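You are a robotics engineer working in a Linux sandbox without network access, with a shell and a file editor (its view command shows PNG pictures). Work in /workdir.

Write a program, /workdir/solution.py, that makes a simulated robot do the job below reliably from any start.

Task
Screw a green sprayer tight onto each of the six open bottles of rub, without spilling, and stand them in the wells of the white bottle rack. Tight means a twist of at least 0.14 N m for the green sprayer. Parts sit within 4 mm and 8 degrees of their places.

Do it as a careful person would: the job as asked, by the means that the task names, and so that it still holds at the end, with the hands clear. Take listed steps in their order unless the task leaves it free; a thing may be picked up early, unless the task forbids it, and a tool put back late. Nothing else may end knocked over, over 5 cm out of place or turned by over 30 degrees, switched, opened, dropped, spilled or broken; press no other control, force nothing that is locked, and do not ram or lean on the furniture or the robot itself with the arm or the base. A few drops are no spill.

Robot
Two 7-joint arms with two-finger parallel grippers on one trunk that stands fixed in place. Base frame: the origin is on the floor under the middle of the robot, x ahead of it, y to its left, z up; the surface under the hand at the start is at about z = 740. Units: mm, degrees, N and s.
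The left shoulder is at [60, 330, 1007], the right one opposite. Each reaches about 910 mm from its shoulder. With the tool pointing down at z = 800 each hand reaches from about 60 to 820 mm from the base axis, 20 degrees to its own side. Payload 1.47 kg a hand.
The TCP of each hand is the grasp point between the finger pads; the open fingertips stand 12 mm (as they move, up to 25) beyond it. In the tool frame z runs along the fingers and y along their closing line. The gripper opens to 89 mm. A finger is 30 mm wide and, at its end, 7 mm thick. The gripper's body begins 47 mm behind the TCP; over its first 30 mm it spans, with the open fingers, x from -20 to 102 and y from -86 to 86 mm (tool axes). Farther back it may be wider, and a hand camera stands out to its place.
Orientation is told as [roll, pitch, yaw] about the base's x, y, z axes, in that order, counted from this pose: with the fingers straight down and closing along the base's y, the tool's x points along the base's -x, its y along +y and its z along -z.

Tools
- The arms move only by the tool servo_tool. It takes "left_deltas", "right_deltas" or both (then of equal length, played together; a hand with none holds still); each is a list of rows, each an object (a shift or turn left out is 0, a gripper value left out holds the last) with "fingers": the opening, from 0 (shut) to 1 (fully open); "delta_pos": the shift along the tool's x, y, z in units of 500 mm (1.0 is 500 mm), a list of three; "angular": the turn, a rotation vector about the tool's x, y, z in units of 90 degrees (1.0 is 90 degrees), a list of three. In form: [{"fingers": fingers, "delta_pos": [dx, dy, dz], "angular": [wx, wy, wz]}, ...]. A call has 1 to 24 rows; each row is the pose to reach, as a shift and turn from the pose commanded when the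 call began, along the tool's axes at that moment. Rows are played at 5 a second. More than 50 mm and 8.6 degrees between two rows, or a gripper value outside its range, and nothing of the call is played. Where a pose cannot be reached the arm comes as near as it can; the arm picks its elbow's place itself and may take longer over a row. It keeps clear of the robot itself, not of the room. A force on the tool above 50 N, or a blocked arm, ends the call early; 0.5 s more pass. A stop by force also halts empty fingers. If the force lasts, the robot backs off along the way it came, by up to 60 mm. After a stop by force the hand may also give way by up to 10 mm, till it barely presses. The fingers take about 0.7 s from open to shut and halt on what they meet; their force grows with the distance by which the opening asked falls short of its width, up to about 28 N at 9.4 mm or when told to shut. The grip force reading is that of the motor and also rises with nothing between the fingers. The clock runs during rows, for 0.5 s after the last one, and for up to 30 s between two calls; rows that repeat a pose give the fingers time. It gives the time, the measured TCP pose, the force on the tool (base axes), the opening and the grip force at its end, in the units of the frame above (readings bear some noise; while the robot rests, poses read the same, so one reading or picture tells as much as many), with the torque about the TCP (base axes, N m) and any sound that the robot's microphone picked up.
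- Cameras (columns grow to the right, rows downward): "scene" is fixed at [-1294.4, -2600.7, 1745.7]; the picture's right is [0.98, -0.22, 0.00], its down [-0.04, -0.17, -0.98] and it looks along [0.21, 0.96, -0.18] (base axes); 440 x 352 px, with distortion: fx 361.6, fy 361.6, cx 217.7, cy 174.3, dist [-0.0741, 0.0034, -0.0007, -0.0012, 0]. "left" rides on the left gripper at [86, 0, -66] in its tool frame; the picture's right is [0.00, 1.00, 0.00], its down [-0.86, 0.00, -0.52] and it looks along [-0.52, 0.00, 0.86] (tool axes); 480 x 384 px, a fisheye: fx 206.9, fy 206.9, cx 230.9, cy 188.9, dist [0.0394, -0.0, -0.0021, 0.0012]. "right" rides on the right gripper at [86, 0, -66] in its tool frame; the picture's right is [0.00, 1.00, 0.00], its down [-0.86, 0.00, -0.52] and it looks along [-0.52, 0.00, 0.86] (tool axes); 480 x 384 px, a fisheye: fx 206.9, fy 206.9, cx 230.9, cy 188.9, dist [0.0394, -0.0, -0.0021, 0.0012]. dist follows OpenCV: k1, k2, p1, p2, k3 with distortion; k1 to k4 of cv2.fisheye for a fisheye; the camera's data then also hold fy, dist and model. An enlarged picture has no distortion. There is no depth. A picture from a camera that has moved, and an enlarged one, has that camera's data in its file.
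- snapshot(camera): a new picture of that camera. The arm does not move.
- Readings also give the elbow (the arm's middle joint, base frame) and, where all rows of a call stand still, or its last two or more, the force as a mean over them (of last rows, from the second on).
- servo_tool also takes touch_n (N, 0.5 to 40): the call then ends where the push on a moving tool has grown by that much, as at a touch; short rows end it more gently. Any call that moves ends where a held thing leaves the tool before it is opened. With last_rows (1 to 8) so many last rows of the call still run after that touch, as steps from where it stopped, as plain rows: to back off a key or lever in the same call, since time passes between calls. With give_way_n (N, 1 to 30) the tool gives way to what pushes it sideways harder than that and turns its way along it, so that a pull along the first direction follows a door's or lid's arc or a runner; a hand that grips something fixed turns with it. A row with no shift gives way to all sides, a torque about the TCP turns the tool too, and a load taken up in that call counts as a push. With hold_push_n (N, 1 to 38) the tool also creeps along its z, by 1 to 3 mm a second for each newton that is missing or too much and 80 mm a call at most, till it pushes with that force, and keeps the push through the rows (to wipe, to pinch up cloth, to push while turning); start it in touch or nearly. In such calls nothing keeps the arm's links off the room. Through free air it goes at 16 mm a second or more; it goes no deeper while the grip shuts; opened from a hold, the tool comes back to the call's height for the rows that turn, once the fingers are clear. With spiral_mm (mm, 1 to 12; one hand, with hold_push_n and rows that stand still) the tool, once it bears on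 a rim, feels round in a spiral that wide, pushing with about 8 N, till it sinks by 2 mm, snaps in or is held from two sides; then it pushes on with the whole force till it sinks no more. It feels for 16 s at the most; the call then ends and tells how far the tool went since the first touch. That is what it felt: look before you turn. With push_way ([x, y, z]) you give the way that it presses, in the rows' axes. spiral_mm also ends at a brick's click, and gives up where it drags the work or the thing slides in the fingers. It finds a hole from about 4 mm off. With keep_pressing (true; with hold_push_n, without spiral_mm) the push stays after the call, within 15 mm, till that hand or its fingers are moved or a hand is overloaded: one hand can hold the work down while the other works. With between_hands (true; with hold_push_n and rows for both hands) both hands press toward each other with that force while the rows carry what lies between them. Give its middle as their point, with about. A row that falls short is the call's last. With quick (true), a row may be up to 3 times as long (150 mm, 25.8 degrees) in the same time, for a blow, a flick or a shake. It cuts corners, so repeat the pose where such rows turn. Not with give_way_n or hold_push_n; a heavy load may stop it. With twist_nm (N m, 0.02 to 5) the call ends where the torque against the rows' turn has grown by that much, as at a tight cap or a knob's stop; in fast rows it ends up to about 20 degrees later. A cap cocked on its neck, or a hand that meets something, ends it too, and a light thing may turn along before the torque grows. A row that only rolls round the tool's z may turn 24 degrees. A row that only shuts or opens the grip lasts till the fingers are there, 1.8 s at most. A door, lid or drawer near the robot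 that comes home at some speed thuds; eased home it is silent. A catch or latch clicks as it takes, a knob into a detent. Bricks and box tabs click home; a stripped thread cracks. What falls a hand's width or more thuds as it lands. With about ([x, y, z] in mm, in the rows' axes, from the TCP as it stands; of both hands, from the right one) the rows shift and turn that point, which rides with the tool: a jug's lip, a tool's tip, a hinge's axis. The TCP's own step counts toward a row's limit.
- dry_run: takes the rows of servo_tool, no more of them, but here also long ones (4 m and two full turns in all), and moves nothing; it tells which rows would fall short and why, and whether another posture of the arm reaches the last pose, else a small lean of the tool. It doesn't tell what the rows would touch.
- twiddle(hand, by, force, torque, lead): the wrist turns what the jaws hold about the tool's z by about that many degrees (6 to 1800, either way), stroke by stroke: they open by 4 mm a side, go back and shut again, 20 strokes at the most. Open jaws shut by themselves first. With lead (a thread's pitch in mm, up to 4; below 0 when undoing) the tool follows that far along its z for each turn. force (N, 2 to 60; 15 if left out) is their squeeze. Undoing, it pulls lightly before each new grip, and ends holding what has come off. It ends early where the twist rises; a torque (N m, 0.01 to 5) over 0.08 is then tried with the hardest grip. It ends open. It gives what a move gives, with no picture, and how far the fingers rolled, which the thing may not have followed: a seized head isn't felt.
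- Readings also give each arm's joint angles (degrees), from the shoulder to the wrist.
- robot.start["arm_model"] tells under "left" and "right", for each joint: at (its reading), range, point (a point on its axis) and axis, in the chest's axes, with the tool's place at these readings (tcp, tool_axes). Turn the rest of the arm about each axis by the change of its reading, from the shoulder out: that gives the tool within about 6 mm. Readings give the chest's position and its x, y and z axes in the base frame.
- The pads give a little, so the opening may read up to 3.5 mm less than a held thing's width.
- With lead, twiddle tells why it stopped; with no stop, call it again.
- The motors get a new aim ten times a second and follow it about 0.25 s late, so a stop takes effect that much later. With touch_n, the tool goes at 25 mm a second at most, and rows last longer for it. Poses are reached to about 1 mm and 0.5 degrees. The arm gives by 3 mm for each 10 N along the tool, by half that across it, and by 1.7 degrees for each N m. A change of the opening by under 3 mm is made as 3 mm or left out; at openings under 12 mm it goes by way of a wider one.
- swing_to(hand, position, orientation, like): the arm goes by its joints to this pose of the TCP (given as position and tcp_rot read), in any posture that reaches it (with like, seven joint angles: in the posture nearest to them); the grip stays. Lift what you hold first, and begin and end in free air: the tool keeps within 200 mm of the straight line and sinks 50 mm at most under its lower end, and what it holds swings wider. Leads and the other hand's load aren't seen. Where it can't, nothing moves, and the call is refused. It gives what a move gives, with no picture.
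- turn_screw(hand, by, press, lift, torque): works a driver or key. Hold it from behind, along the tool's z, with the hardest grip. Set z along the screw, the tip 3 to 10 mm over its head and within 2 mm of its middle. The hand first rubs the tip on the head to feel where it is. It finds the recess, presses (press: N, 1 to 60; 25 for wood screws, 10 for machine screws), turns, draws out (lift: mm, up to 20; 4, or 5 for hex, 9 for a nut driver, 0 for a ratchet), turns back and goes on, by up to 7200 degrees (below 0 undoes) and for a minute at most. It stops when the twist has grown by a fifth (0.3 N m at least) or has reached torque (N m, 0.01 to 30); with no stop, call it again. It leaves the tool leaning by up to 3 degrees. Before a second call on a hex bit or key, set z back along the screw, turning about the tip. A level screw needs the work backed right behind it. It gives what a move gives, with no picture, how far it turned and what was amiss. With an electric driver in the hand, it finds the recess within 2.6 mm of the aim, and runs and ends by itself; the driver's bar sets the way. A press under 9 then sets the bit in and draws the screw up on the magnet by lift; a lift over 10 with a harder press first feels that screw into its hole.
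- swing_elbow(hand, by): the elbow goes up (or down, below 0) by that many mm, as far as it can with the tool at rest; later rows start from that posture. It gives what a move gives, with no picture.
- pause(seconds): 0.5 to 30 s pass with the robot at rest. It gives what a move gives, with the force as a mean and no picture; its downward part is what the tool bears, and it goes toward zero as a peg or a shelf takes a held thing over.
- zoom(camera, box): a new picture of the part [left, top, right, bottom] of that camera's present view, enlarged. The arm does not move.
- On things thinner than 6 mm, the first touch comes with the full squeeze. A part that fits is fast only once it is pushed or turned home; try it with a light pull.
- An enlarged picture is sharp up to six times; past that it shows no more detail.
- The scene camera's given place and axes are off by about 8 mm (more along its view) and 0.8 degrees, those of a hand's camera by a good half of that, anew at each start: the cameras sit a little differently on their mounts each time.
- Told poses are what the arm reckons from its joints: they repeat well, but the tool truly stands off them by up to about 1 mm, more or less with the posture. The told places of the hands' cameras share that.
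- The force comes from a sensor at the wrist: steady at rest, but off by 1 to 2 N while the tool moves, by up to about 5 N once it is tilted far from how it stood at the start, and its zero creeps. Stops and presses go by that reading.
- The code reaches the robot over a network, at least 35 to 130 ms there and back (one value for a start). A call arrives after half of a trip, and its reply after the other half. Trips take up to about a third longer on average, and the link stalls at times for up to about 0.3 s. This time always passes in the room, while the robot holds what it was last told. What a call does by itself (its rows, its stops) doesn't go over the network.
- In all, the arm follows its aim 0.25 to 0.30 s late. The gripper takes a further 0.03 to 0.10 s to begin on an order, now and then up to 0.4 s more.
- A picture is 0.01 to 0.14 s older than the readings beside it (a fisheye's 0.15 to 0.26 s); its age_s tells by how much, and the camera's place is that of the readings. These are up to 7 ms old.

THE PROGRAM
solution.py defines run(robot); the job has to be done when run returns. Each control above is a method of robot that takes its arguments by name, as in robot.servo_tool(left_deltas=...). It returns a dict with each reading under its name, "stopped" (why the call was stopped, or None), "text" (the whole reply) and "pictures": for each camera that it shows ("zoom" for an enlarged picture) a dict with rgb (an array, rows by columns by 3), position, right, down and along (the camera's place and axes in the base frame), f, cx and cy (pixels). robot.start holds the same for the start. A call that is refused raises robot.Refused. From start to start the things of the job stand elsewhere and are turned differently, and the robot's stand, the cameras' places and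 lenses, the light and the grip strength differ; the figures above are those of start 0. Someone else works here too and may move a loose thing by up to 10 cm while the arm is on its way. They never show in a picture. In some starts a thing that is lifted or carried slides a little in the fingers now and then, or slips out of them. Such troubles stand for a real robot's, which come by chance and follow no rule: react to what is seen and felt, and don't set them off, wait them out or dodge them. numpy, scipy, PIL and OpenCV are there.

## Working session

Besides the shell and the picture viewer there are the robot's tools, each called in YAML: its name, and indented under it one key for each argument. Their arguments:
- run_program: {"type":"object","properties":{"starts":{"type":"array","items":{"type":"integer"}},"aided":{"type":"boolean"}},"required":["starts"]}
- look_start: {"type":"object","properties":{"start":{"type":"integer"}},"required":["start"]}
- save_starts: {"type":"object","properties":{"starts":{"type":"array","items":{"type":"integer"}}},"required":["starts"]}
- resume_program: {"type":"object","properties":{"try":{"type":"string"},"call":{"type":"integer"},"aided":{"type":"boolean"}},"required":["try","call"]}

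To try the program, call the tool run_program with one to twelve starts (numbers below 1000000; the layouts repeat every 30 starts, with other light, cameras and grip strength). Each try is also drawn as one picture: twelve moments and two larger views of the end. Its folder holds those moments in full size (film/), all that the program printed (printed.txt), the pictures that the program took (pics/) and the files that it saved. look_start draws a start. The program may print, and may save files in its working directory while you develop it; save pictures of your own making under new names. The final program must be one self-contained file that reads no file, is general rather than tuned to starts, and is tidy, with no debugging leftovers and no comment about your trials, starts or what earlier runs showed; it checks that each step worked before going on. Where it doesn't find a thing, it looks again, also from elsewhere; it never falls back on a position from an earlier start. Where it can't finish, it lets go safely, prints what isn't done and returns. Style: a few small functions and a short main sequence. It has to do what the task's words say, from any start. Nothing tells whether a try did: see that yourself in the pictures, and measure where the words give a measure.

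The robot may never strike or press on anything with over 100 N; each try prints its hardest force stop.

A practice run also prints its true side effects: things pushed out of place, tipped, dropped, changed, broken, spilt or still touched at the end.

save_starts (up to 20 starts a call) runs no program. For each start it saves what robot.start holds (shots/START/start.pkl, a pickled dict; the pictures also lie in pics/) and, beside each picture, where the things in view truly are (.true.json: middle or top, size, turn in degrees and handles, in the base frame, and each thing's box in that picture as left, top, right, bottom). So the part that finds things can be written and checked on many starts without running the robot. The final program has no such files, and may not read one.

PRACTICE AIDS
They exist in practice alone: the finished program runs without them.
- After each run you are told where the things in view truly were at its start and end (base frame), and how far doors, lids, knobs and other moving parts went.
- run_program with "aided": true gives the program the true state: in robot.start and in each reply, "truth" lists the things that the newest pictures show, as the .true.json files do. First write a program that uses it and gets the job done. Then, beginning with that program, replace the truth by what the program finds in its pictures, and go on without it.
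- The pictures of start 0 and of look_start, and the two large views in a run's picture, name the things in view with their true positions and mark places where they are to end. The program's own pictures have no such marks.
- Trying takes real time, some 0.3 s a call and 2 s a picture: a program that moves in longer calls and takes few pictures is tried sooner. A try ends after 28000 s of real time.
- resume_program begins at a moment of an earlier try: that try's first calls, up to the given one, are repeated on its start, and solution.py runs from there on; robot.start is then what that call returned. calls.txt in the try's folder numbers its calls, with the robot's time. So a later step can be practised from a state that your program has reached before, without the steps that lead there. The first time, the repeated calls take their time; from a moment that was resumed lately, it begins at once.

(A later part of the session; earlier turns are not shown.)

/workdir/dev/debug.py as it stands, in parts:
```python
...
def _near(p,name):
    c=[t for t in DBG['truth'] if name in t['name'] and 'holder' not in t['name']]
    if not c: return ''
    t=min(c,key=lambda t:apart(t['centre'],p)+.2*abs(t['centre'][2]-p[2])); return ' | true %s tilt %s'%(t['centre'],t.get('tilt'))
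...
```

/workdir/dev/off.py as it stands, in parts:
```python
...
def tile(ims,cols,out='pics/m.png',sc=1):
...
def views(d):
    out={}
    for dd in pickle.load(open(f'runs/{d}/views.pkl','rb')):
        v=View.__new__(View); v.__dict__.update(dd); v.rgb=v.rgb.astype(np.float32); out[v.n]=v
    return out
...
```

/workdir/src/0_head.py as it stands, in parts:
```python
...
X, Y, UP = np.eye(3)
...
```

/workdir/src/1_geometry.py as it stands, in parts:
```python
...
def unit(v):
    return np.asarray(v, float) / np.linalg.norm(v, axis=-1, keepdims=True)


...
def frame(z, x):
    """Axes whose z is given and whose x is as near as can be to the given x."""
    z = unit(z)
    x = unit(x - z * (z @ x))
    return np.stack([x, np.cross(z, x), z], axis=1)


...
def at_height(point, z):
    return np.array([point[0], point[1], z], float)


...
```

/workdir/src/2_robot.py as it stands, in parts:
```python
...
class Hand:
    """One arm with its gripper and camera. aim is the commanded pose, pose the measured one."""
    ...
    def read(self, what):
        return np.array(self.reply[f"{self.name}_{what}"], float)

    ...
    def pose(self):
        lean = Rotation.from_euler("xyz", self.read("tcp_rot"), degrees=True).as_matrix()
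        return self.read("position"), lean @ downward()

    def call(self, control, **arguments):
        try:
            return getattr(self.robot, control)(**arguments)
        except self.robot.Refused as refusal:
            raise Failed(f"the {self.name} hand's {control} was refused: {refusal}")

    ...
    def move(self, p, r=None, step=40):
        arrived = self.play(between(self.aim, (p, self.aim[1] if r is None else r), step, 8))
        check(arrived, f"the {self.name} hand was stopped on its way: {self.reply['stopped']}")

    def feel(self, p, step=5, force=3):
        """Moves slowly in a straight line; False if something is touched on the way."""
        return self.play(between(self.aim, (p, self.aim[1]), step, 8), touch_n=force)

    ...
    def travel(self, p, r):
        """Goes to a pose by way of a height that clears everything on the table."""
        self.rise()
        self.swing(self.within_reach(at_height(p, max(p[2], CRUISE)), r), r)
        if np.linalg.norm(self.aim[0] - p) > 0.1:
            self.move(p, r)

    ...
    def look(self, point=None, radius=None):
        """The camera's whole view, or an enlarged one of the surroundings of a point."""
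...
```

```bash
cd /workdir; cat src/3_vision.py
```

```text
# ---------------------------------------------------------------- seeing


def grid(low, high, cell):
    """Points of a level map between two corners, with rows along x."""
    return np.moveaxis(np.mgrid[low[0]:high[0]:cell, low[1]:high[1]:cell, 0:1], 0, -1)[:, :, 0]


AREA = grid((180, -460), (880, 620), 2.0)


def is_green(rgb):
    return rgb[..., 1] - np.maximum(rgb[..., 0], rgb[..., 2]) > 0.2 * (rgb[..., 1] + 20)


def is_wood(shade):
    """shade is a colour as a multiple of the table's."""
    return (shade.max(-1) < 1.17 * shade.min(-1)) & (shade[..., 1] > 0.4)


def is_dark(shade):
    """Dark and not brown, as the rub in a bottle's shoulder is."""
    return ((shade * (1, 0.86, 0.67)).max(-1) < 0.6) & (shade[..., 2] > 1.05 * shade[..., 0])


def table_shades(view):
    """A view's colours as multiples of the table's, with nan where the gripper shows."""
    rgb = cv2.GaussianBlur(view.rgb, (0, 0), 0.5 if view.bend is not None else 1.2)
    if view.bend is not None:
        row, column = np.indices(rgb.shape[:2]) - view.middle[::-1, None, None]
        rgb[(row > np.where(abs(column) < 55, 110, 29)) | (np.hypot(row, column) > 225)] = np.nan
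    seen = view.sample(rgb, AREA[::3, ::3] + TABLE * UP).reshape(-1, 3)
    warm = (seen[:, 0] > seen[:, 1]) & (seen[:, 1] > 1.1 * seen[:, 2])
    check(warm.sum() > 20, "the table is not in view")
    return rgb / np.median(seen[warm], axis=0)


def match(image, cell, shape, reach, yaws):
    """For each cell of a map, the best score of a shape (weights by along and across) and its yaw."""
    x, y = np.mgrid[-reach // cell:reach // cell + 1, -reach // cell:reach // cell + 1] * cell
    scores = []
    for c, s in zip(np.cos(np.radians(yaws)), np.sin(np.radians(yaws))):
        weights = shape(c * x + s * y, c * y - s * x).astype(np.float32)
        weights /= np.where(weights > 0, weights[weights > 0].sum(), -weights[weights < 0].sum() or 1)
        scores.append(cv2.filter2D(np.float32(image), -1, weights, borderType=cv2.BORDER_CONSTANT))
    return np.max(scores, axis=0), np.array(yaws)[np.argmax(scores, axis=0)]


def best_cell(scores):
    return np.unravel_index(np.argmax(scores), scores.shape)


def peaks(scores, least, spacing):
    """The cells of the work area's map that score best in their neighbourhood, best first."""
    scores, found = scores * (scores == ndimage.maximum_filter(scores, 7)), []
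    while scores.max() > least:
        found.append(best_cell(scores))
        scores[apart(AREA, AREA[found[-1]]) < spacing] = 0
    return found


def disc_shape(radius, gap):
    def shape(along, across):
        out = np.hypot(along, across) - radius
        return np.where(out < 0, 1, np.where((out > gap) & (out < gap + 6), -1, 0))
    return shape


def rack_shape(along, across):
    wells = np.any([np.hypot(along - x, across - y) < WELL_RADIUS for x, y, _ in WELLS], axis=0)
    outside = np.maximum(abs(along) - 81, abs(across) - 55)
    return np.where((outside < 0) & ~wells, 1, np.where(outside < 10, -1, 0))


def leaflet_shape(along, across):
    paper = (along > 0) & (along < 30) & (abs(across) < 210)
    return np.where(paper, 1, np.where((abs(along) < 30) & (abs(across) < 230), -1, 0))


def sprayer_shape(along, across):
    outside = np.maximum(abs(along) - 17.3, abs(across) - np.where(along < -2.8, 10, 7.5))
    return np.where(outside < 0, 1, np.where(outside < 3, -1, 0))


def fit_circle(view, image, middle, radius, search):
    """Middle of a level dark disc on a lighter ground, or None if there is no such edge nearby."""
    slopes, fitted = CIRCLE + UP, radius
    for width in (search, 4, 2):
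        steps = np.linspace(-width, width, 61)
        values = view.sample(image, middle + CIRCLE[:, None] * (fitted + steps)[:, None])
        edges = steps[np.nan_to_num(ndimage.gaussian_filter1d(values, 2, order=1)).argmax(axis=1)]
        fit = least_squares(lambda x: slopes @ x - edges, np.zeros(3), loss="cauchy", f_scale=width / 10)
        middle, fitted = middle + [*fit.x[:2], 0], fitted + fit.x[2]
    return middle if np.mean(abs(fit.fun) < 0.45) > 0.6 and abs(fitted - radius) < 1.5 else None


def find_well(view, guess, search=8):
    return fit_circle(view, view.rgb.min(axis=2), at_height(guess, RACK_TOP), WELL_RADIUS, search)


def find_bottle(view, guess):
    """The middle of an open bottle's dark shoulder, seen from straight above."""
    near = grid(guess - 30, guess + 30, 1.0) + (guess[2] + SHOULDER) * UP
    bright = view.rgb.max(axis=2)
    scores, _ = match(np.nan_to_num(-view.sample(bright, near)), 1, disc_shape(14, 2), 22, [0])
    cell = best_cell(np.where(apart(near, guess) < 10, scores, -np.inf))
    middle = fit_circle(view, bright, near[cell], BOTTLE_RADIUS, 6)
    check(middle is not None, "the bottle is not where it was seen")
    check(not is_green(view.sample(view.rgb, middle[None, None])).any(), "the bottle is not open")
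    return at_height(middle, guess[2])


def fit_mount(views, rack, yaw):
    """A hand camera's shift and turn on its mount, from the rack's wells seen from many sides."""
    sights = [(view.told_place, view.told_axes, unit((seen - view.place) @ view.axes), well)
              for view, well in product(views, WELLS)
              if (seen := find_well(view, rack + turn(UP, yaw) @ well)) is not None]
    check(len(sights) >= 12, "too few wells of the rack were seen")
    places, axes, rays, wells = map(np.array, zip(*sights))

    def misses(x):
        points = at_height(rack, RACK_TOP) + x[6:9] + wells @ turn(UP, yaw + x[9]).T
        local = (np.einsum("ni,nij->nj", points - places, axes) - x[:3]) @ turn(x[3:6], 1)
        return np.r_[np.cross(local, rays).ravel(), x[:3] / 20, x[3:6] / 2, x[8] / 4]

    fit = least_squares(misses, np.zeros(10), loss="soft_l1", f_scale=0.3)
    return fit.x[:6], len(sights) >= 32 and np.std(fit.fun) < 0.35


def green_outline(view, near):
    """Edge pixels of the green things around a point, which of them border on black, and mm a pixel."""
    green = is_green(cv2.GaussianBlur(view.rgb, (0, 0), 1))
    pixels = np.argwhere(green & ~ndimage.binary_erosion(green, border_value=1))[:, ::-1]
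    scale = np.linalg.norm(near - view.place) / view.focus[0]
    pixels = pixels[np.linalg.norm(pixels - view.pixels(near), axis=1) * scale < 32]
    pixels = pixels[::len(pixels) // 400 + 1]
    black = ndimage.binary_dilation(view.rgb.max(axis=2) < 55, iterations=5)
    return pixels, black[pixels[:, 1], pixels[:, 0]], scale


def outside_sprayer(view, pixels, end, axes):
    """How many pixels each pixel lies outside a sprayer's outline; below 0 inside it."""
    ring = CIRCLE[::3] @ axes.T
    distances = []
    for part in (COLLAR, CAP):
        corners = view.pixels(np.vstack([end + up * axes[:, 2] + radius * ring for up, radius in part]))
        hull = corners[cv2.convexHull(np.float32(corners), returnPoints=False).ravel()]
        normals = unit((np.roll(hull, -1, axis=0) - hull) @ [[0, -1], [1, 0]])
        distances.append(np.max(pixels @ normals.T - np.sum(hull * normals, axis=1), axis=1))
    return np.minimum(*distances)


def fit_sprayer(views, end, axes, slack):
    """A sprayer's open end and the way to its cap, from a guess whose z axis points to the cap.

    slack tells how far off the guess may be: along its x, y and z, and about its x and y.
    """
    outlines = [(view, *green_outline(view, end + 15 * axes[:, 2])) for view in views]
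    check(all(len(pixels) > 40 for _, pixels, _, _ in outlines), "the sprayer is not in view")

    def placed(x):
        return end + axes @ x[:3], axes @ turn([*x[3:5], 0], 1)

    def misses(x, view, pixels, hidden, scale):
        off = outside_sprayer(view, pixels, *placed(x)) * scale + x[5]
        return np.where(hidden, np.maximum(off, 0), off)

    def cost(x, width):
        off = np.concatenate([misses(x, *outline) for outline in outlines]) / width
        return np.r_[np.sign(off) * np.sqrt(np.log1p(off ** 2)), 2 * x / [*slack, 0.15]]

    x = np.zeros(6)
    for width in (4, 1.5, 0.5):
        x = least_squares(cost, x, x_scale=[1, 1, 1, 3, 3, 0.2], max_nfev=25, args=(width,)).x
    for outline in outlines:
        off = misses(x, *outline)
        check(np.mean(abs(off[off < 3]) < 0.8) > 0.6 and np.sum(off < 3) > 40, "the sprayer's outline doesn't fit")
    return placed(x)[0], placed(x)[1][:, 2]


def find_lying_sprayer(view, guess):
    """The open end and axis of the sprayer whose green part lies near a point, seen from above."""
    near = grid(guess - 45, guess + 45, 0.5) + guess[2] * UP
    scores, yaws = match(is_green(view.sample(view.rgb, near)), 0.5, sprayer_shape, 24, range(0, 360, 10))
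    cell = best_cell(scores - apart(near, guess) / 50)
    check(scores[cell] > 0.5, "the sprayer is not where it was seen")
    axis = turn(UP, yaws[cell]) @ turn(Y, 7) @ X
    return fit_sprayer([view], near[cell] - 17.3 * axis, frame(axis, UP), (1, 5, 5, 10, 1))


class Scene:
    """What stands where on the table, by the votes of several whole views."""

    def __init__(self, views):
        self.views, shades = views, np.array([table_shades(view) for view in views])
        self.blind, green = np.isnan(shades[..., 0]), is_green(np.array([view.rgb for view in views]))
        wood = self.vote(is_wood(shades), TABLE)
        parts, _ = ndimage.label(ndimage.binary_opening(wood > 0.5, iterations=3))
        board = np.uint8(parts == np.argmax(np.bincount(parts[parts > 0])))
        table = cv2.fillConvexPoly(0 * board, cv2.convexHull(cv2.findNonZero(board)), 1) > 0
        self.room = 2 * ndimage.distance_transform_edt(board)

        white = np.clip((np.minimum(shades[..., 2], 1.3 * shades.min(-1)) - 1.1) / 0.4, 0, 1)
        scores, yaws = match(self.vote(white, RACK_TOP), 2, rack_shape, 112, range(0, 180, 3))
        cell = best_cell(scores * table)
        check(scores[cell] > 0.3, "the rack is not in view")
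        self.rack, self.rack_yaw = AREA[cell] + RACK_TOP * UP, yaws[cell]
        self.wells = self.rack + WELLS @ turn(UP, self.rack_yaw).T

        paper = self.vote((shades[..., 2] > 1.1 * shades[..., 0]) & (shades[..., 2] > 0.8), TABLE)
        scores, yaws = match(paper - wood, 2, leaflet_shape, 240, range(-30, 31))
        cell = best_cell(scores * (AREA[..., 0] > 450))
        self.leaflet = (AREA[cell], turn(UP, yaws[cell])) if scores[cell] > 1 else None
        covered = table & (wood < 0.5) & (self.leaflet_heights(AREA) <= TABLE)

        scores, _ = match(self.vote(is_dark(shades), TABLE + 2 + SHOULDER), 2, disc_shape(13, 6), 26, [0])
        self.bottles = [AREA[cell] + TRAY_FLOOR * UP for cell in peaks(scores * covered, 0.4, 28)]

        levels = TABLE + np.arange(11, 80, 10)
        blobs = np.array([ndimage.uniform_filter(self.vote(green, z), 7) for z in levels])
        self.upright = [AREA[cell] + SEATED * UP for cell in peaks(blobs[[4, 6]].min(axis=0) * covered, 0.5, 28)]
        for point in self.upright:
            blobs[:, apart(AREA, point) < 24] = 0
        self.bottles = [b for b in self.bottles if all(apart(b, point) > 20 for point in self.upright)]
        scores = ndimage.gaussian_filter(blobs.max(axis=0), 2) * covered
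        self.lying = [AREA[cell] + levels[np.argmax(blobs[:, cell[0], cell[1]] - levels / 200)] * UP
                      for cell in peaks(scores, 0.4, 22)]

    def vote(self, masks, z):
        """The share of the views in which each cell of the work area, at a height, shows in the masks."""
        seen = np.array([view.sample(np.where(blind, np.nan, mask), AREA + z * UP)
                         for view, blind, mask in zip(self.views, self.blind, masks)])
        return np.nansum(seen, axis=0) / np.maximum(np.isfinite(seen).sum(axis=0), 2)

    def leaflet_heights(self, points):
        """How high the leaflet, which leans away from its foot, stands over the points."""
        if self.leaflet is None:
            return np.full(points.shape[:-1], TABLE)
        behind, aside, _ = np.moveaxis((points - self.leaflet[0]) @ self.leaflet[1], -1, 0)
        return TABLE + np.clip(2.1 * behind, 0, 270) * (abs(aside) < 230)

    def free_spot(self, low, high):
        """The point of the table, between two corners, that has the most room around it."""
        inside = np.all((AREA[..., :2] >= low) & (AREA[..., :2] <= high), axis=-1)
        central = -apart(AREA, np.add(low, high) / 2) / 10
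        return AREA[best_cell(np.where(inside, self.room + central, -np.inf))] + TABLE * UP

    def heights(self, view, near, end, axis):
        """How high things stand on a fine map around a sprayer, itself left out, from a view above it."""
        shade, top = table_shades(view), self.leaflet_heights(near)
        pink = shade[..., 0] > 1.2 * shade[..., 1]
        blue = shade[..., 2] > 2 * shade[..., 0]
        along = np.clip((near - end) @ at_height(axis, 0) / (axis[:2] @ axis[:2]), -TUBE - 2, 30)
        own = apart(near, end + along[..., None] * axis) < np.where(along > -4, 12.5, 5)
        for mask, height in ((pink & (shade[..., 2] > 1.1 * shade[..., 1]), 48), (blue, 14),
                             (~is_wood(shade) & ~blue & (shade[..., 1] > 0.4), 21)):
            there = view.sample(mask, near + (TABLE + height) * UP) > 0.5
            top = np.maximum(top, TABLE + height * (there & ~own))
        for points, height in ((self.bottles, 60), (self.upright, 82)):
            for point in points:
                top = np.maximum(top, TABLE + height * (apart(near, point) < BOTTLE_RADIUS + 4))
        return top
```

```bash
cd /workdir; cat src/4_skills.py src/5_main.py; cat dev/debug.py; cat build.sh; cat dev/x1.py
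```

```text
# ---------------------------------------------------------------- looking around


def survey(left, right):
    """Looks over the whole table with both hands; they end parked."""
    views = []
    for hand, (outer, inner) in ((right, (-260, -60)), (left, (340, 100))):
        for x, y, yaw in ((420, outer, -15), (420, inner, 0), (590, inner, 180), (590, outer, 180)):
            hand.travel(np.array([x, y, TABLE + 290]), downward(yaw))
            views.append(hand.look())
        hand.park()
    return Scene(views)


def calibrate(hand, scene):
    """Finds how the camera sits on the hand by looking at the rack from all round."""
    over, views = hand.within_reach(at_height(scene.rack, CRUISE + 100), downward()), []
    for yaw, lean in ((0, 0 * X), (-90, 0 * X), (180, 25 * X), (180, 0 * X), (180, -25 * X),
                      (90, 0 * X), (90, -25 * Y)):
        pose = at_height(over, TABLE + 190), turn(lean, 1) @ downward(yaw * hand.side)
        (hand.swing if views else hand.travel)(*pose)
        views.append(hand.look(scene.rack, 110))
    hand.park()
    for _ in range(2):
        hand.mount[:], good = fit_mount(views, scene.rack, scene.rack_yaw)
    check(good, f"the {hand.name} camera's views of the rack don't agree")


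# ---------------------------------------------------------------- picking up


def gripper_underside(opening):
    """Points on the gripper's outline, in tool axes."""
    finger = [(0, 25), (3, 25), (7, 25), (10, 12), (13.5, 12), (17, -21), (28, -30), (39, -39), (50, -47)]
    points = [(x, side * (opening / 2 + y), z) for x in range(-15, 16, 3) for y, z in finger for side in (-1, 1)]
    points += [(x, y, -44) for x in (-20, 25) for y in range(-54, 55, 9)]
    points += [(x, y, z) for x, z in ((-58, -76), (50, -55), (80, -58), (113, -58)) for y in (-14, 0, 14)]
    return np.array(points)


def grasp_pose(end, axis, along, opening, pitch, roll, flip):
    """The pose that takes a lying sprayer across its axis, the fingertips just clear of the ground."""
    ground = min(end[2] - 11, end[2] + 34 * axis[2] - 7)
    ground = TABLE if ground < TABLE + 5 else ground
    r = turn(axis, roll) @ frame(-UP, -flip * axis) @ turn(Y, pitch)
    p = end + along * axis
    lowest = (p + gripper_underside(opening) @ r.T)[:, 2].min()
    return p - r[:, 2] * (lowest - ground - 2.5) / r[2, 2], r


def best_grasp(hand, near, heights, end, axis, choices):
    """Of the grasps within reach, the plainest that leaves the most room; with that room in mm."""
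    swollen = [cv2.dilate(np.float32(heights), cv2.getStructuringElement(cv2.MORPH_ELLIPSE, (size, size)))
               for size in (1, 3, 5, 7, 9)]
    ranked = []
    for grasp in choices:
        p, r = grasp_pose(end, axis, *grasp)
        if hand.spare_reach(p, r) > 0:
            points = p + gripper_underside(grasp[1]) @ r.T
            row, column = np.clip(np.round(points - near[0, 0])[:, :2].astype(int), 0, len(near) - 1).T
            room = sum(np.all(points[:, 2] > top[row, column]) for top in swollen) - 1
            along, opening, pitch, roll, _ = grasp
            ranked.append((room + opening / 4 - abs(along) / 8 - (abs(pitch) + abs(roll)) / 12, room, grasp))
    _, room, grasp = max(ranked, key=lambda entry: (entry[1] >= 0, entry[0]), default=(0, -1, None))
    return grasp, room


def pick_up(hand, scene, guess):
    """Takes a lying sprayer. Returns its open end and axis in tool axes, and whether it can be handed on."""
    above = hand.look_down(guess, 90, hand.facing(guess, 180), CRUISE)
    end, axis = find_lying_sprayer(above, guess)
    near = grid(end - 150, end + 150, 1.0)
    heights = scene.heights(above, near, end, axis)
    grasp, room = best_grasp(hand, near, heights, end, axis, HANDY_GRASPS if hand.name == "left" else [])
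    handy = room >= 1
    if not handy:
        grasp, room = best_grasp(hand, near, heights, end, axis, ANY_GRASPS)
    check(room >= 0, "there is no room for the fingers beside a sprayer")

    p, r = grasp_pose(end, axis, *grasp)
    hand.travel(p - 85 * r[:, 2], r)
    hand.grip(grasp[1])
    end, axis = fit_sprayer([above, hand.look(end + 15 * axis, 40)], end, frame(axis, UP), (4, 1, 1, 2, 5))
    p, r = grasp_pose(end, axis, *grasp)
    hand.move(p - 50 * r[:, 2], r)
    hand.feel(p)
    check(np.linalg.norm(hand.pose[0] - p) < 3, "the fingers met something beside the sprayer")
    p, r = hand.aim
    check(13 < hand.grip(0) < 23, "the fingers missed the sprayer")
    hand.move(p - 85 * r[:, 2], step=15)
    return (end - p) @ r * (1, 0, 1), unit(axis @ r * (1, 0, 1)), handy


def put_down(hand, spot, r):
    """Sets what the hand holds on the table, by feel, and lets go."""
    hand.travel(at_height(spot, TABLE + 110), r)
    hand.feel(at_height(spot, TABLE + 20))
    hand.grip(hand.read("opening") + 14)
    hand.rise()


# ---------------------------------------------------------------- from hand to hand


def present(left, station, end, axis):
    """Holds a sprayer, given in tool axes, upright at the station with the hand level beside it."""
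    r = frame(UP, -Y) @ frame(axis, UP).T
    left.travel(station - r @ end, r)


def measure_upright(right, guess, r, lean):
    """The open end and axis of an upright sprayer that may lean so far about x and y, from two sides.

    The hand ends over it, open, with the tool axes r.
    """
    right.grip(OPEN)
    views = []
    for axes in (turn(UP, -90) @ r, r):
        right.move(guess + 65 * UP + 30 * axes[:, 0], axes)
        views.append(right.look(guess + 15 * UP, 40))
    return fit_sprayer(views, guess, np.eye(3), (5, 5, 5, *lean))


def take_upright(right, end, axis, height, r):
    """Closes the hand from above on a measured sprayer, with the tool axes r if it were truly upright."""
    r = frame(axis, X) @ r
    right.move(end + 65 * axis, r)
    right.grip(30)
    check(right.feel(end + height * axis), "the fingers met something on their way onto the sprayer")
    right.grip(0)
    check(right.holds(16 if height > 35 else 20), "the fingers missed the sprayer")


def withdraw(left):
    left.grip(left.read("opening") + 20)
    p, r = left.aim
    left.move(p - 60 * r[:, 2], step=20)
    left.move(p + 220 * Y)


def hang(right):
    """How far under the TCP the open end of the sprayer in the hand is now."""
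    p, r = right.pose
    height = BY_CAP if right.holds(16) else BY_COLLAR
    check(right.holds(16) or right.holds(20), "the sprayer slipped out of the fingers")
    end = p - height * UP
    end, _ = fit_sprayer([right.look(end + 10 * UP, 35)], end, np.eye(3), (0.3, 0.3, 6, 1, 1))
    return p[2] - end[2]


# ---------------------------------------------------------------- screwing


def insert(right, guess):
    """Leads the tube of the held sprayer into a bottle until the collar rests on the thread."""
    foot = find_bottle(right.look_down(guess + SHOULDER * UP, 40, right.facing(guess, 105), TABLE + 200), guess)
    right.move(at_height(foot, TABLE + 200), right.facing(foot, STROKE_FROM))
    height = hang(right)
    right.move(foot + (MOUTH + TUBE + 8 + height) * UP)
    for x, y in NUDGES:
        under = foot + right.aim[1] @ (x, y, -height)
        right.move(under + (MOUTH + 3) * UP if (x, y) != (0, 0) else right.aim[0])
        right.feel(under + (SEAT - 8) * UP)
        end = right.pose[0] - height * UP
        if end[2] - foot[2] < SEAT + 8:
            break
        check(end[2] - foot[2] < MOUTH + 3, "the tube did not go into the bottle")
        right.move(right.aim[0] + 5 * UP)
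    check(SEAT - 3 < end[2] - foot[2] < SEAT + 8, "the sprayer did not come to rest on the thread")
    return end


def run_down(right, end):
    """Turns a sprayer down its thread, pressing on it so that the bottle stays put."""
    p, r = right.aim
    for _ in range(8):
        right.grip(0)
        right.move(p - 5 * UP, step=3)
        right.move(p - 6 * UP, turn(UP, -STROKE) @ r)
        right.grip(28)
        right.move(p, r)
        p = p - 0.4 * UP


def clamp(left, right, station):
    """Brings the bottle that hangs from the right hand to the station, where the left hand takes its body."""
    r = frame(-Y, -UP)
    left.travel(station + 220 * Y - 24 * UP, r)
    left.grip(50)
    right.rise()
    right.move(station + BY_COLLAR * UP, right.facing(station, STROKE_FROM))
    right.move(station + hang(right) * UP)
    left.move(station + 50 * Y - 24 * UP)
    check(left.feel(station + 8 * Y - 24 * UP), "the left hand met something on its way to the bottle")
    left.grip(0)
    check(left.holds(29), "no bottle came along with the sprayer")


def tighten(right, end, axis):
    """Turns the sprayer on the clamped bottle until the wrist reads a twist well over the one asked."""
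    for _ in range(6):
        take_upright(right, end, axis, BY_COLLAR, right.facing(end, STROKE_FROM))
        (p, r), free = right.aim, right.read("moment") @ axis
        for turned in range(6, STROKE, 6):
            right.play([(p, turn(axis, -turned) @ r)])
            if right.read("moment") @ axis - free > TWIST:
                right.grip(30)
                return
        right.grip(30)
    raise Failed("the sprayer does not come tight")


# ---------------------------------------------------------------- into the rack


def well_axes(right, well):
    """Tool axes for standing a bottle in a well: top-down, or leaning for a far one."""
    p, r = at_height(well, SEATED + BY_COLLAR), right.facing(well, 105)
    if right.spare_reach(p + 60 * UP, r) > 15:
        return r
    leaning = [right.facing(well, 180) @ turn(Y, lean) for lean in range(20, 50, 5)]
    return next((r for r in leaning if right.spare_reach(p + 60 * UP, r) > 0), leaning[-1])


def stand_in_well(right, guess, r):
    view = right.look_down(guess, 40, r, TABLE + 200)
    well = find_well(view, guess)
    check(well is not None, "the well is not where it was seen")
    right.move(right.within_reach(at_height(well, TABLE + 200), r))
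    height = hang(right) + SEAT
    right.move(well + (70 + height) * UP)
    right.move(well + (8 + height) * UP, step=20)
    right.feel(at_height(well, TABLE - 2 + height), step=3)
    check(right.pose[0][2] - height < TABLE + 9, "the bottle did not go into its well")
    right.grip(30)
    right.move(right.aim[0] + 60 * UP, step=20)


# ---------------------------------------------------------------- the job


def cap_one_bottle(left, right, scene):
    station = at_height(scene.free_spot((400, -20), (500, 120)), CRUISE)
    guess = min(scene.lying, key=lambda point: apart(point, left.shoulder))
    hand = left if apart(guess, left.shoulder) < 740 else right
    end, axis, handy = pick_up(hand, scene, guess)
    if not handy:
        r = hand.aim[1]
        put_down(hand, scene.free_spot((360, -40), (520, 200)), turn(UP, 90 - heading(r @ axis)) @ r)
        hand.park()
        return
    present(left, station, end, axis)
    right.travel(station + 100 * UP, downward(-90))
    end, axis = measure_upright(right, station, downward(), (6, 0.5))
    take_upright(right, end, axis, BY_CAP, downward())
    withdraw(left)
    end = insert(right, scene.bottles[0])
    run_down(right, end)
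    end, axis = measure_upright(right, end - 4 * UP, right.facing(end, STROKE_FROM), (2, 2))
    take_upright(right, end, UP, BY_COLLAR, right.facing(end, STROKE_FROM))
    clamp(left, right, station)
    end, axis = measure_upright(right, station, downward(), (2, 0.5))
    tighten(right, end, axis)
    well = max((w for w in scene.wells if all(apart(w, point) > 20 for point in scene.upright)),
               key=lambda w: apart(w, right.shoulder))
    r = well_axes(right, well)
    take_upright(right, end, axis, BY_COLLAR + (2 if r[2, 2] > -0.99 else 0), r)
    withdraw(left)
    left.park()
    stand_in_well(right, well, r)
    right.park()


def run(robot):
    left, right = Hand(robot, "left"), Hand(robot, "right")
    for hand in (left, right):
        hand.move(at_height(hand.aim[0], TABLE + 290))
        hand.park()
    scene = survey(left, right)
    for hand in (left, right):
        calibrate(hand, scene)
    scene = Scene(scene.views)
    for _ in range(8):
        if not scene.lying:
            break
        cap_one_bottle(left, right, scene)
        for hand in (left, right):
            hand.grip(OPEN)
        scene = survey(left, right)


# ---- development logging
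import pickle, functools, traceback
np.set_printoptions(precision=1,suppress=True,linewidth=200)
DBG=dict(n=0,truth=[],t=0,views=[],depth=0,calls=0)
def _f(x):
    if isinstance(x,np.ndarray): return (str(np.round(x,3).tolist()) if x.ndim==1 and abs(x).max()<=1.001 else str(x)) if x.ndim==1 else 'M'
    if isinstance(x,(tuple,list)): return '('+','.join(_f(k) for k in x[:8])+')'
    if isinstance(x,(float,np.floating)): return '%.2f'%x
    if isinstance(x,Hand): return x.name
    if isinstance(x,View): return 'v%d'%getattr(x,'n',-1)
    if isinstance(x,Scene): return 'Scene(rack %s b%d lying %s up %s)'%(x.rack[:2],len(x.bottles),[k.astype(int).tolist() for k in x.lying],[k[:2].astype(int).tolist() for k in x.upright])
    return str(x)[:40]
def _near(p,name):
    c=[t for t in DBG['truth'] if name in t['name'] and 'holder' not in t['name']]
    if not c: return ''
    t=min(c,key=lambda t:apart(t['centre'],p)+.2*abs(t['centre'][2]-p[2])); return ' | true %s tilt %s'%(t['centre'],t.get('tilt'))
_call=Hand.call
def call(self,control,**a):
    o=_call(self,control,**a); DBG['calls']+=1; DBG['t']=o.get('time',DBG['t'])
    if isinstance(o.get('truth'),list) and o.get('pictures'): DBG['truth']=o['truth']
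    snd=[l for l in o['text'].split('\n') if 'sound' in l.lower() or 'heard' in l.lower() or 'microphone' in l.lower()]
    if o.get('stopped') or snd or a.get('touch_n'): print('      c%d'%DBG['calls'],self.name,control,'stop:',(o.get('stopped') or '')[:90],snd or '',o[self.name+'_position'],'F',o[self.name+'_ft_force'],'op',o[self.name+'_opening'])
    if DBG.get('verbose') and control=='servo_tool': print('      c%d'%DBG['calls'],self.name,o[self.name+'_position'],'F',o[self.name+'_ft_force'],'M',o[self.name+'_moment'],'op',o[self.name+'_opening'],'oMz',o[('left' if self.name=='right' else 'right')+'_moment'][2])
    return o
Hand.call=call
_look=Hand.look
def look(self,*a):
    v=_look(self,*a); v.n=DBG['calls']
    d=dict(v.__dict__); d['rgb']=d['rgb'].astype(np.uint8); d['mount']=d['mount'].copy(); d['truth']=DBG['truth']; DBG['views'].append(d); return v
Hand.look=look
def _wrap(name,truth=None,args=False,verbose=False):
    f=globals()[name]
    @functools.wraps(f)
    def g(*a,**k):
        c0=DBG['calls']; old=DBG.get('verbose'); DBG['verbose']=verbose or old
        try: r=f(*a,**k)
        except Failed as e:
            print('  !! c%d-%d t%d %s%s failed: %s'%(c0,DBG['calls'],DBG['t'],name,_f([x for x in a if not isinstance(x,Scene)]),e)); raise
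        finally: DBG['verbose']=old
        p=r[0] if isinstance(r,tuple) else r
        print('  c%d-%d t%d %s%s -> %s%s'%(c0,DBG['calls'],DBG['t'],name,_f([x for x in a if not isinstance(x,Scene)]) if args else '',_f(r),_near(p,truth) if truth and p is not None else '')); return r
    globals()[name]=g
for _n in ('survey','calibrate','best_grasp','pick_up','put_down','hang','insert','clamp','stand_in_well','take_upright','present','unscrew'):
    if _n in globals(): _wrap(_n)
_wrap('fit_sprayer','green'); _wrap('find_bottle','bottle of'); _wrap('tighten',verbose=True); _wrap('run_down',verbose=VERBOSE)
_run=run
def run(robot):
    try: _run(robot)
    except Exception: traceback.print_exc(limit=-3,file=__import__('sys').stdout)
    finally: pickle.dump(DBG['views'],open('views.pkl','wb'))
#!/bin/sh
# build.sh [debug|verbose]
cd /workdir; cat src/*.py > solution.py
if [ -n "$1" ]; then echo "VERBOSE=$([ "$1" = verbose ] && echo True || echo False)" >> solution.py; [ -n "$2" ] && cat $2 >> solution.py; cat dev/debug.py >> solution.py; fi
python3 -c "import solution" && wc -l solution.py
def see(h,tag=''):
    h.call('snapshot',camera=h.name); p=h.pose[0]
    print(tag,'tcp',p,'F',h.read('ft_force'),'M',h.read('moment').round(2).tolist(),_near(p-42*UP,'green'),_near(p-60*UP,'bottle of'))
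def run(robot):
    R=Hand(robot,'right'); p0,r=R.aim; c=np.array([562.7,-114.7,0]); rng=np.random.default_rng(1)
    for k,(mode,off) in enumerate([('own',(1.5,0)),('own',(0,-1.8)),('own',(-1.3,1.3)),('spiral',(1.5,0)),('spiral',(0,1.8)),('spiral',(-1.5,-1.5))]):
        R.move(at_height(R.pose[0],845),r,step=5); R.call('snapshot',camera='right')
        b=min([t for t in DBG['truth'] if 'bottle of' in t['name']],key=lambda t:apart(t['centre'],c))['centre']; c=np.array([b[0]-1.3,b[1]+.3,0])
        R.move(c+[*off,845]); R.feel(c+[*off,826]); see(R,mode+' touch')
        p=R.pose[0]
        if mode=='own':
            t=np.sqrt(np.arange(1,45)/44)
            R.play([(p+[2.5*u*np.cos(u*16),2.5*u*np.sin(u*16),-1.2],r) for u in t]); see(R,'  dither')
            R.move(p-1.2*UP); R.feel(at_height(p,826))
        else:
            R.reply=R.call('servo_tool',right_deltas=[{}]*3,hold_push_n=5,spiral_mm=3); R.aim=R.pose; print([l for l in R.reply['text'].split('\n') if not l.startswith(('left','right','chest'))][:3])
        see(R,'  end')
```

```bash
cd /workdir; cat dev/off.py
```

```text
import glob,pickle,sys,time
for f in sorted(glob.glob('/workdir/src/*.py')): exec(compile(open(f).read(),f,'exec'))
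np.set_printoptions(precision=2,suppress=True,linewidth=200)
def load(d):
    T,out=pickle.load(open(d+'/data.pkl','rb')); res=[]; M={'left':np.zeros(6),'right':np.zeros(6)}
    for h,tag,dd in out:
        v=View.__new__(View); v.__dict__.update(dd); v.mount=M[h]; res.append((h,tag,v))
    return T,res,M
def get(T,n): return [np.array(t['centre']) for t in T if t['name'].startswith(n)]
def tile(ims,cols,out='pics/m.png',sc=1):
    ims=[np.nan_to_num(np.asarray(i,np.float32)) for i in ims]
    ims=[np.dstack([i]*3) if i.ndim==2 else i[...,::-1] for i in ims]
    h=max(i.shape[0] for i in ims); w=max(i.shape[1] for i in ims); res=[]
    for i in ims:
        c=np.zeros((h,w,3),np.uint8); c[:i.shape[0],:i.shape[1]]=np.clip(i,0,255); res.append(c)
    while len(res)%cols: res.append(res[0]*0)
    im=np.vstack([np.hstack(res[i:i+cols]) for i in range(0,len(res),cols)])
    cv2.imwrite(out,cv2.resize(im,None,fx=sc,fy=sc,interpolation=cv2.INTER_AREA if sc<1 else cv2.INTER_CUBIC))
def views(d):
    out={}
    for dd in pickle.load(open(f'runs/{d}/views.pkl','rb')):
        v=View.__new__(View); v.__dict__.update(dd); v.rgb=v.rgb.astype(np.float32); out[v.n]=v
    return out
def overlay(v,e,ax):
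    im=v.rgb.copy(); px=np.indices(im.shape[:2]).reshape(2,-1).T[:,::-1]
    dd=outside_sprayer(v,px,np.array(e,float),frame(np.array(ax,float),np.array([1,.3,.2]))).reshape(im.shape[:2]); im[abs(dd)<.6]=(255,0,0); return im
```

```bash
cd /workdir; grep -n -A40 "find_bottle" runs/018_start3/printed.txt | cut -c1-260 | head -40; cat > dev/x2.py <<'EOF'
def see(h,tag=''):
    h.call('snapshot',camera=h.name); p=h.pose[0]
    print(tag,'tcp',p,'F',h.read('ft_force'),'M',h.read('moment').round(2).tolist(),_near(p-42*UP,'green'),_near(p-60*UP,'bottle of'))
def run(robot):
    R=Hand(robot,'right'); L=Hand(robot,'left'); p0,r=R.aim; c=np.array([562.7,-114.7,0])
    see(R,'start')
    L.travel(c+[0,110,830],frame(unit([0,-1,-.9]),UP)); L.look(c+795*UP,25)
    for off in [(0,0),(.7,0),(-.7,0),(0,.7),(0,-.7),(1.2,1.2),(-1.2,-1.2),(2.5,0),(0,0)]:
        R.move(at_height(R.pose[0],850),r,step=5); see(R,'up')
        R.move(c+[*off,850]); R.feel(c+[*off,826]); see(R,'  down %s'%(off,)); L.look(c+795*UP,25)
EOF
./build.sh debug dev/x2.py
```

```text
13:  c91-91 t155 find_bottle -> [ 562.6 -114.1  744. ] | true [564.0, -115.0, 771.0] tilt 0
14-  c93-93 t159 fit_sprayer -> ([ 563.3 -113.9  898.4],[-0.011, 0.003, 1.0]) | true [564.0, -114.0, 897.0] tilt 1
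15-  c92-93 t159 hang -> 41.67
16-      c96 right servo_tool stop: stopped in row 12 (right hand): the force on the tool changed by as much as was asked; the  [563.3, -113.1, 838.4] F [-0.1, -0.5, 0.7] op 16.0
17-      c99 right servo_tool stop: stopped in row 3 (right hand): the force on the tool changed by as much as was asked; the   [561.1, -114.7, 838.7] F [-0.3, -0.2, 1.1] op 16.0
18-      c102 right servo_tool stop: stopped in row 3 (right hand): the force on the tool changed by as much as was asked; the   [563.4, -113.9, 837.9] F [-0.5, -0.3, 0.1] op 16.0
19-      c105 right servo_tool stop: stopped in row 3 (right hand): the force on the tool changed by as much as was asked; the   [562.8, -112.7, 838.3] F [0.0, -0.2, 0.8] op 16.0
20-      c108 right servo_tool stop: stopped in row 3 (right hand): the force on the tool changed by as much as was asked; the   [562.5, -115.9, 838.2] F [0.0, -0.5, 0.4] op 16.0
21-      c111 right servo_tool stop: stopped in row 3 (right hand): the force on the tool changed by as much as was asked; the   [559.4, -113.7, 838.5] F [-0.3, -0.2, 0.6] op 16.0
22-      c114 right servo_tool stop: stopped in row 3 (right hand): the force on the tool changed by as much as was asked; the   [564.8, -113.9, 838.4] F [-0.2, -0.1, 0.1] op 16.0
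23-      c117 right servo_tool stop: stopped in row 3 (right hand): the force on the tool changed by as much as was asked; the   [560.8, -112.3, 838.6] F [-0.3, -0.1, 1.0] op 16.0
24-      c120 right servo_tool stop: stopped in row 3 (right hand): the force on the tool changed by as much as was asked; the   [564.3, -116.3, 838.4] F [-0.2, -0.2, 0.6] op 16.0
25-      c123 right servo_tool stop: stopped in row 3 (right hand): the force on the tool changed by as much as was asked; the   [561.5, -116.1, 838.3] F [-0.3, -0.3, 0.8] op 16.0
26-      c126 right servo_tool stop: stopped in row 3 (right hand): the force on the tool changed by as much as was asked; the   [563.7, -111.6, 838.6] F [-0.1, -0.2, 0.3] op 16.0
27-  !! c88-127 t198 insert(right,[ 564. -112.  744.]) failed: the sprayer did not come to rest on the thread
28-Traceback (most recent call last):
29-  File "solution.py", line 891, in g
30-    try: r=f(*a,**k)
31-           ~^^^^^^^^
32-  File "solution.py", line 732, in insert
33-    check(SEAT - 3 < end[2] - foot[2] < SEAT + 8, "the sprayer did not come to rest on the thread")
34-    ~~~~~^^^^^^^^^^^^^^^^^^^^^^^^^^^^^^^^^^^^^^^^^^^^^^^^^^^^^^^^^^^^^^^^^^^^^^^^^^^^^^^^^^^^^^^^^^
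35-  File "solution.py", line 54, in check
36-    raise Failed(otherwise)
37-<run_path>.Failed: the sprayer did not come to rest on the thread
914 solution.py
```

resume_program:
  try: "018_start3"
  call: 96
  aided: true

```text
start 3: the program ran to its end; ended at 215 s after 62 calls; force stops 0; side effects: cap sprayer is still touched; picture: runs/020_start3/film.png
truly, at the start (base frame, mm): white bottle rack middle [530.0, 43.0, 750.0], turned -89.0 degrees; open bottle of rub middle [441.0, -167.0, 771.0], turned -46.0 degrees; open bottle of rub middle [501.0, -170.0, 771.0], turned 1.0 degrees; open bottle of rub middle [561.0, -173.0, 771.0], turned 48.0 degrees; open bottle of rub middle [444.0, -109.0, 771.0], turned 95.0 degrees; open bottle of rub middle [504.0, -112.0, 771.0], turned 142.0 degrees; open bottle of rub middle [564.0, -115.0, 771.0], turned -171.0 degrees; green sprayer middle [472.0, 274.0, 752.0], turned 102.0 degrees; green sprayer middle [423.0, 139.0, 752.0], turned 163.0 degrees; green sprayer middle [434.0, 2.0, 752.0], turned 51.0 degrees; green sprayer middle [663.0, 329.0, 752.0], turned 74.0 degrees; green sprayer middle [564.0, 362.0, 752.0], turned -139.0 degrees; green sprayer middle [646.0, 48.0, 752.0], turned 31.0 degrees; pink sprayer holder middle [555.0, 245.0, 764.0], turned -90.0 degrees; small blue tray middle [502.0, -141.0, 747.0], turned -93.0 degrees; capping leaflet middle [784.0, 24.0, 873.0], turned -82.0 degrees
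truly, at the end (base frame, mm): white bottle rack middle [530.0, 43.0, 750.0], turned -89.0 degrees; open bottle of rub middle [441.0, -167.0, 771.0], turned -46.0 degrees; open bottle of rub middle [501.0, -170.0, 771.0], turned 1.0 degrees; open bottle of rub middle [561.0, -173.0, 771.0], turned 48.0 degrees; open bottle of rub middle [444.0, -109.0, 771.0], turned 95.0 degrees; open bottle of rub middle [504.0, -112.0, 771.0], turned 142.0 degrees; open bottle of rub middle [564.0, -115.0, 771.0], turned -170.0 degrees; green sprayer middle [564.0, -115.0, 789.0], turned 86.0 degrees; green sprayer middle [434.0, 2.0, 752.0], turned 51.0 degrees; green sprayer middle [646.0, 48.0, 752.0], turned 31.0 degrees; small blue tray middle [502.0, -141.0, 747.0], turned -93.0 degrees; capping leaflet middle [784.0, 24.0, 873.0], turned -82.0 degrees; pink sprayer holder middle [555.0, 245.0, 764.0], turned -90.0 degrees; teal face cloth middle [708.0, -425.0, 765.0], its own corners [[811.0, -408.0, 747.0], [719.0, -491.0, 743.0], [741.0, -503.0, 744.0], [753.0, -346.0, 747.0]], 23% lying open; white inhaler stick middle [865.0, -415.0, 773.0], turned -90.0 degrees; wooden massage knob middle [930.0, -350.0, 769.0], turned -90.0 degrees
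0.01, 0.01]  | true [564.0, -115.0, 789.0] tilt 1  | true [564.0, -115.0, 771.0] tilt 1
up tcp [ 562.4 -114.4  850.1] F [-0.1 -0.2  0.2] M [0.02, -0.01, 0.0]  | true [564.0, -115.0, 807.0] tilt 1  | true [564.0, -115.0, 789.0] tilt 1
      c36 right servo_tool stop: stopped in row 6 (right hand): the force on the tool changed by as much as was asked; the   [562.6, -115.7, 831.9] F [-0.3, 0.0, 0.7] op 16.0
  down (0, -0.7) tcp [ 562.6 -115.7  831.9] F [-0.3  0.   0.7] M [0.01, -0.07, 0.0]  | true [564.0, -116.0, 789.0] tilt 1  | true [564.0, -116.0, 771.0] tilt 1
up tcp [ 562.7 -115.8  850.1] F [-0.3 -0.2  0. ] M [0.01, -0.06, 0.0]  | true [564.0, -116.0, 807.0] tilt 1  | true [564.0, -116.0, 789.0] tilt 1
      c42 right servo_tool stop: stopped in row 6 (right hand): the force on the tool changed by as much as was asked; the   [564.3, -113.5, 832.0] F [-0.1, -0.2, 0.4] op 16.0
  down (1.2, 1.2) tcp [ 564.3 -113.5  832. ] F [-0.1 -0.2  0.4] M [0.01, -0.02, 0.01]  | true [566.0, -114.0, 789.0] tilt 1  | true [565.0, -114.0, 771.0] tilt 1
up tcp [ 564.3 -113.4  849.7] F [-0.4 -0.1  0. ] M [0.01, -0.05, 0.0]  | true [565.0, -114.0, 807.0] tilt 1  | true [565.0, -114.0, 789.0] tilt 1
      c48 right servo_tool stop: stopped in row 6 (right hand): the force on the tool changed by as much as was asked; the   [561.1, -115.5, 831.9] F [-0.1, -0.1, 0.6] op 16.0
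  down (-1.2, -1.2) tcp [ 561.1 -115.5  831.9] F [-0.1 -0.1  0.6] M [0.02, -0.06, 0.0]  | true [562.0, -116.0, 789.0] tilt 1  | true [562.0, -116.0, 771.0] tilt 1
up tcp [ 561.4 -115.3  849.8] F [-0.1 -0.2  0.1] M [0.02, -0.01, 0.0]  | true [563.0, -116.0, 807.0] tilt 1  | true [562.0, -116.0, 789.0] tilt 1
      c54 right servo_tool stop: stopped in row 6 (right hand): the force on the tool changed by as much as was asked; the   [565.4, -115.3, 831.9] F [-0.2, -0.3, 0.5] op 16.0
  down (2.5, 0) tcp [ 565.4 -115.3  831.9] F [-0.2 -0.3  0.5] M [0.02, -0.03, 0.01]  | true [567.0, -115.0, 789.0] tilt 1  | true [567.0, -116.0, 771.0] tilt 1
up tcp [ 565.  -115.4  850. ] F [-0.2 -0.1  0.1] M [0.01, -0.03, 0.0]  | true [566.0, -116.0, 807.0] tilt 1  | true [566.0, -116.0, 789.0] tilt 1
      c60 right servo_tool stop: stopped in row 6 (right hand): the force on the tool changed by as much as was asked; the   [562.7, -114.7, 831.7] F [-0.2, -0.2, 0.7] op 16.0
  down (0, 0) tcp [ 562.7 -114.7  831.7] F [-0.2 -0.2  0.7] M [0.03, -0.04, 0.01]  | true [564.0, -115.0, 789.0] tilt 1  | true [564.0, -115.0, 771.0] tilt 1
```

```bash
cd /workdir; cut -c1-200 runs/020_start3/printed.txt | head -16; python3 - <<'EOF'
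exec(open('dev/off.py').read())
V=views('020_start3'); print(list(V))
ks=[k for k in V if V[k].bend is None][:4]
tile([V[k].rgb for k in ks],4,sc=.8)
EOF
```

```text
start tcp [ 563.4 -113.3  838.6] F [-0.1 -0.5  0.7] M [0.04, 0.01, 0.0]  | true [565.0, -114.0, 796.0] tilt 1  | true [564.0, -115.0, 771.0] tilt 0
up tcp [ 562.5 -114.   850.3] F [ 0.  -0.2  0.1] M [0.02, 0.0, 0.0]  | true [564.0, -114.0, 807.0] tilt 1  | true [564.0, -115.0, 771.0] tilt 0
      c12 right servo_tool stop: stopped in row 6 (right hand): the force on the tool changed by as much as was asked; the   [561.9, -115.5, 831.9] F [-0.1, -0.5, 1.1] op 16.0
  down (0, 0) tcp [ 561.9 -115.5  831.9] F [-0.1 -0.5  1.1] M [0.04, -0.05, 0.0]  | true [563.0, -116.0, 789.0] tilt 1  | true [563.0, -116.0, 771.0] tilt 1
up tcp [ 562.2 -115.4  849.5] F [-0.2 -0.1  0.4] M [0.01, -0.03, 0.0]  | true [563.0, -116.0, 807.0] tilt 1  | true [563.0, -116.0, 789.0] tilt 1
      c18 right servo_tool stop: stopped in row 6 (right hand): the force on the tool changed by as much as was asked; the   [564.0, -114.2, 832.0] F [-0.2, -0.5, 0.8] op 16.0
  down (0.7, 0) tcp [ 564.  -114.2  832. ] F [-0.2 -0.5  0.8] M [0.06, -0.03, 0.0]  | true [565.0, -114.0, 789.0] tilt 1  | true [565.0, -115.0, 771.0] tilt 1
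up tcp [ 563.8 -114.6  850. ] F [-0.1 -0.2  0.1] M [0.02, -0.03, 0.0]  | true [565.0, -115.0, 807.0] tilt 1  | true [565.0, -115.0, 789.0] tilt 1
      c24 right servo_tool stop: stopped in row 6 (right hand): the force on the tool changed by as much as was asked; the   [561.5, -114.5, 831.8] F [0.1, -0.3, 0.8] op 16.0
  down (-0.7, 0) tcp [ 561.5 -114.5  831.8] F [ 0.1 -0.3  0.8] M [0.03, -0.01, 0.01]  | true [563.0, -115.0, 789.0] tilt 1  | true [563.0, -115.0, 771.0] tilt 1
up tcp [ 561.3 -114.7  849.9] F [-0.2 -0.5  0.3] M [0.06, -0.04, 0.01]  | true [563.0, -115.0, 807.0] tilt 1  | true [563.0, -115.0, 789.0] tilt 1
      c30 right servo_tool stop: stopped in row 6 (right hand): the force on the tool changed by as much as was asked; the   [562.4, -114.6, 831.8] F [0.1, -0.5, 0.5] op 16.0
  down (0, 0.7) tcp [ 562.4 -114.6  831.8] F [ 0.1 -0.5  0.5] M [0.07, -0.01, 0.01]  | true [564.0, -115.0, 789.0] tilt 1  | true [564.0, -115.0, 771.0] tilt 1
up tcp [ 562.4 -114.4  850.1] F [-0.1 -0.2  0.2] M [0.02, -0.01, 0.0]  | true [564.0, -115.0, 807.0] tilt 1  | true [564.0, -115.0, 789.0] tilt 1
      c36 right servo_tool stop: stopped in row 6 (right hand): the force on the tool changed by as much as was asked; the   [562.6, -115.7, 831.9] F [-0.3, 0.0, 0.7] op 16.0
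  down (0, -0.7) tcp [ 562.6 -115.7  831.9] F [-0.3  0.   0.7] M [0.01, -0.07, 0.0]  | true [564.0, -116.0, 789.0] tilt 1  | true [564.0, -116.0, 771.0] tilt 1
[1, 2, 8, 14, 20, 26, 32, 38, 44, 50, 56, 62]
```

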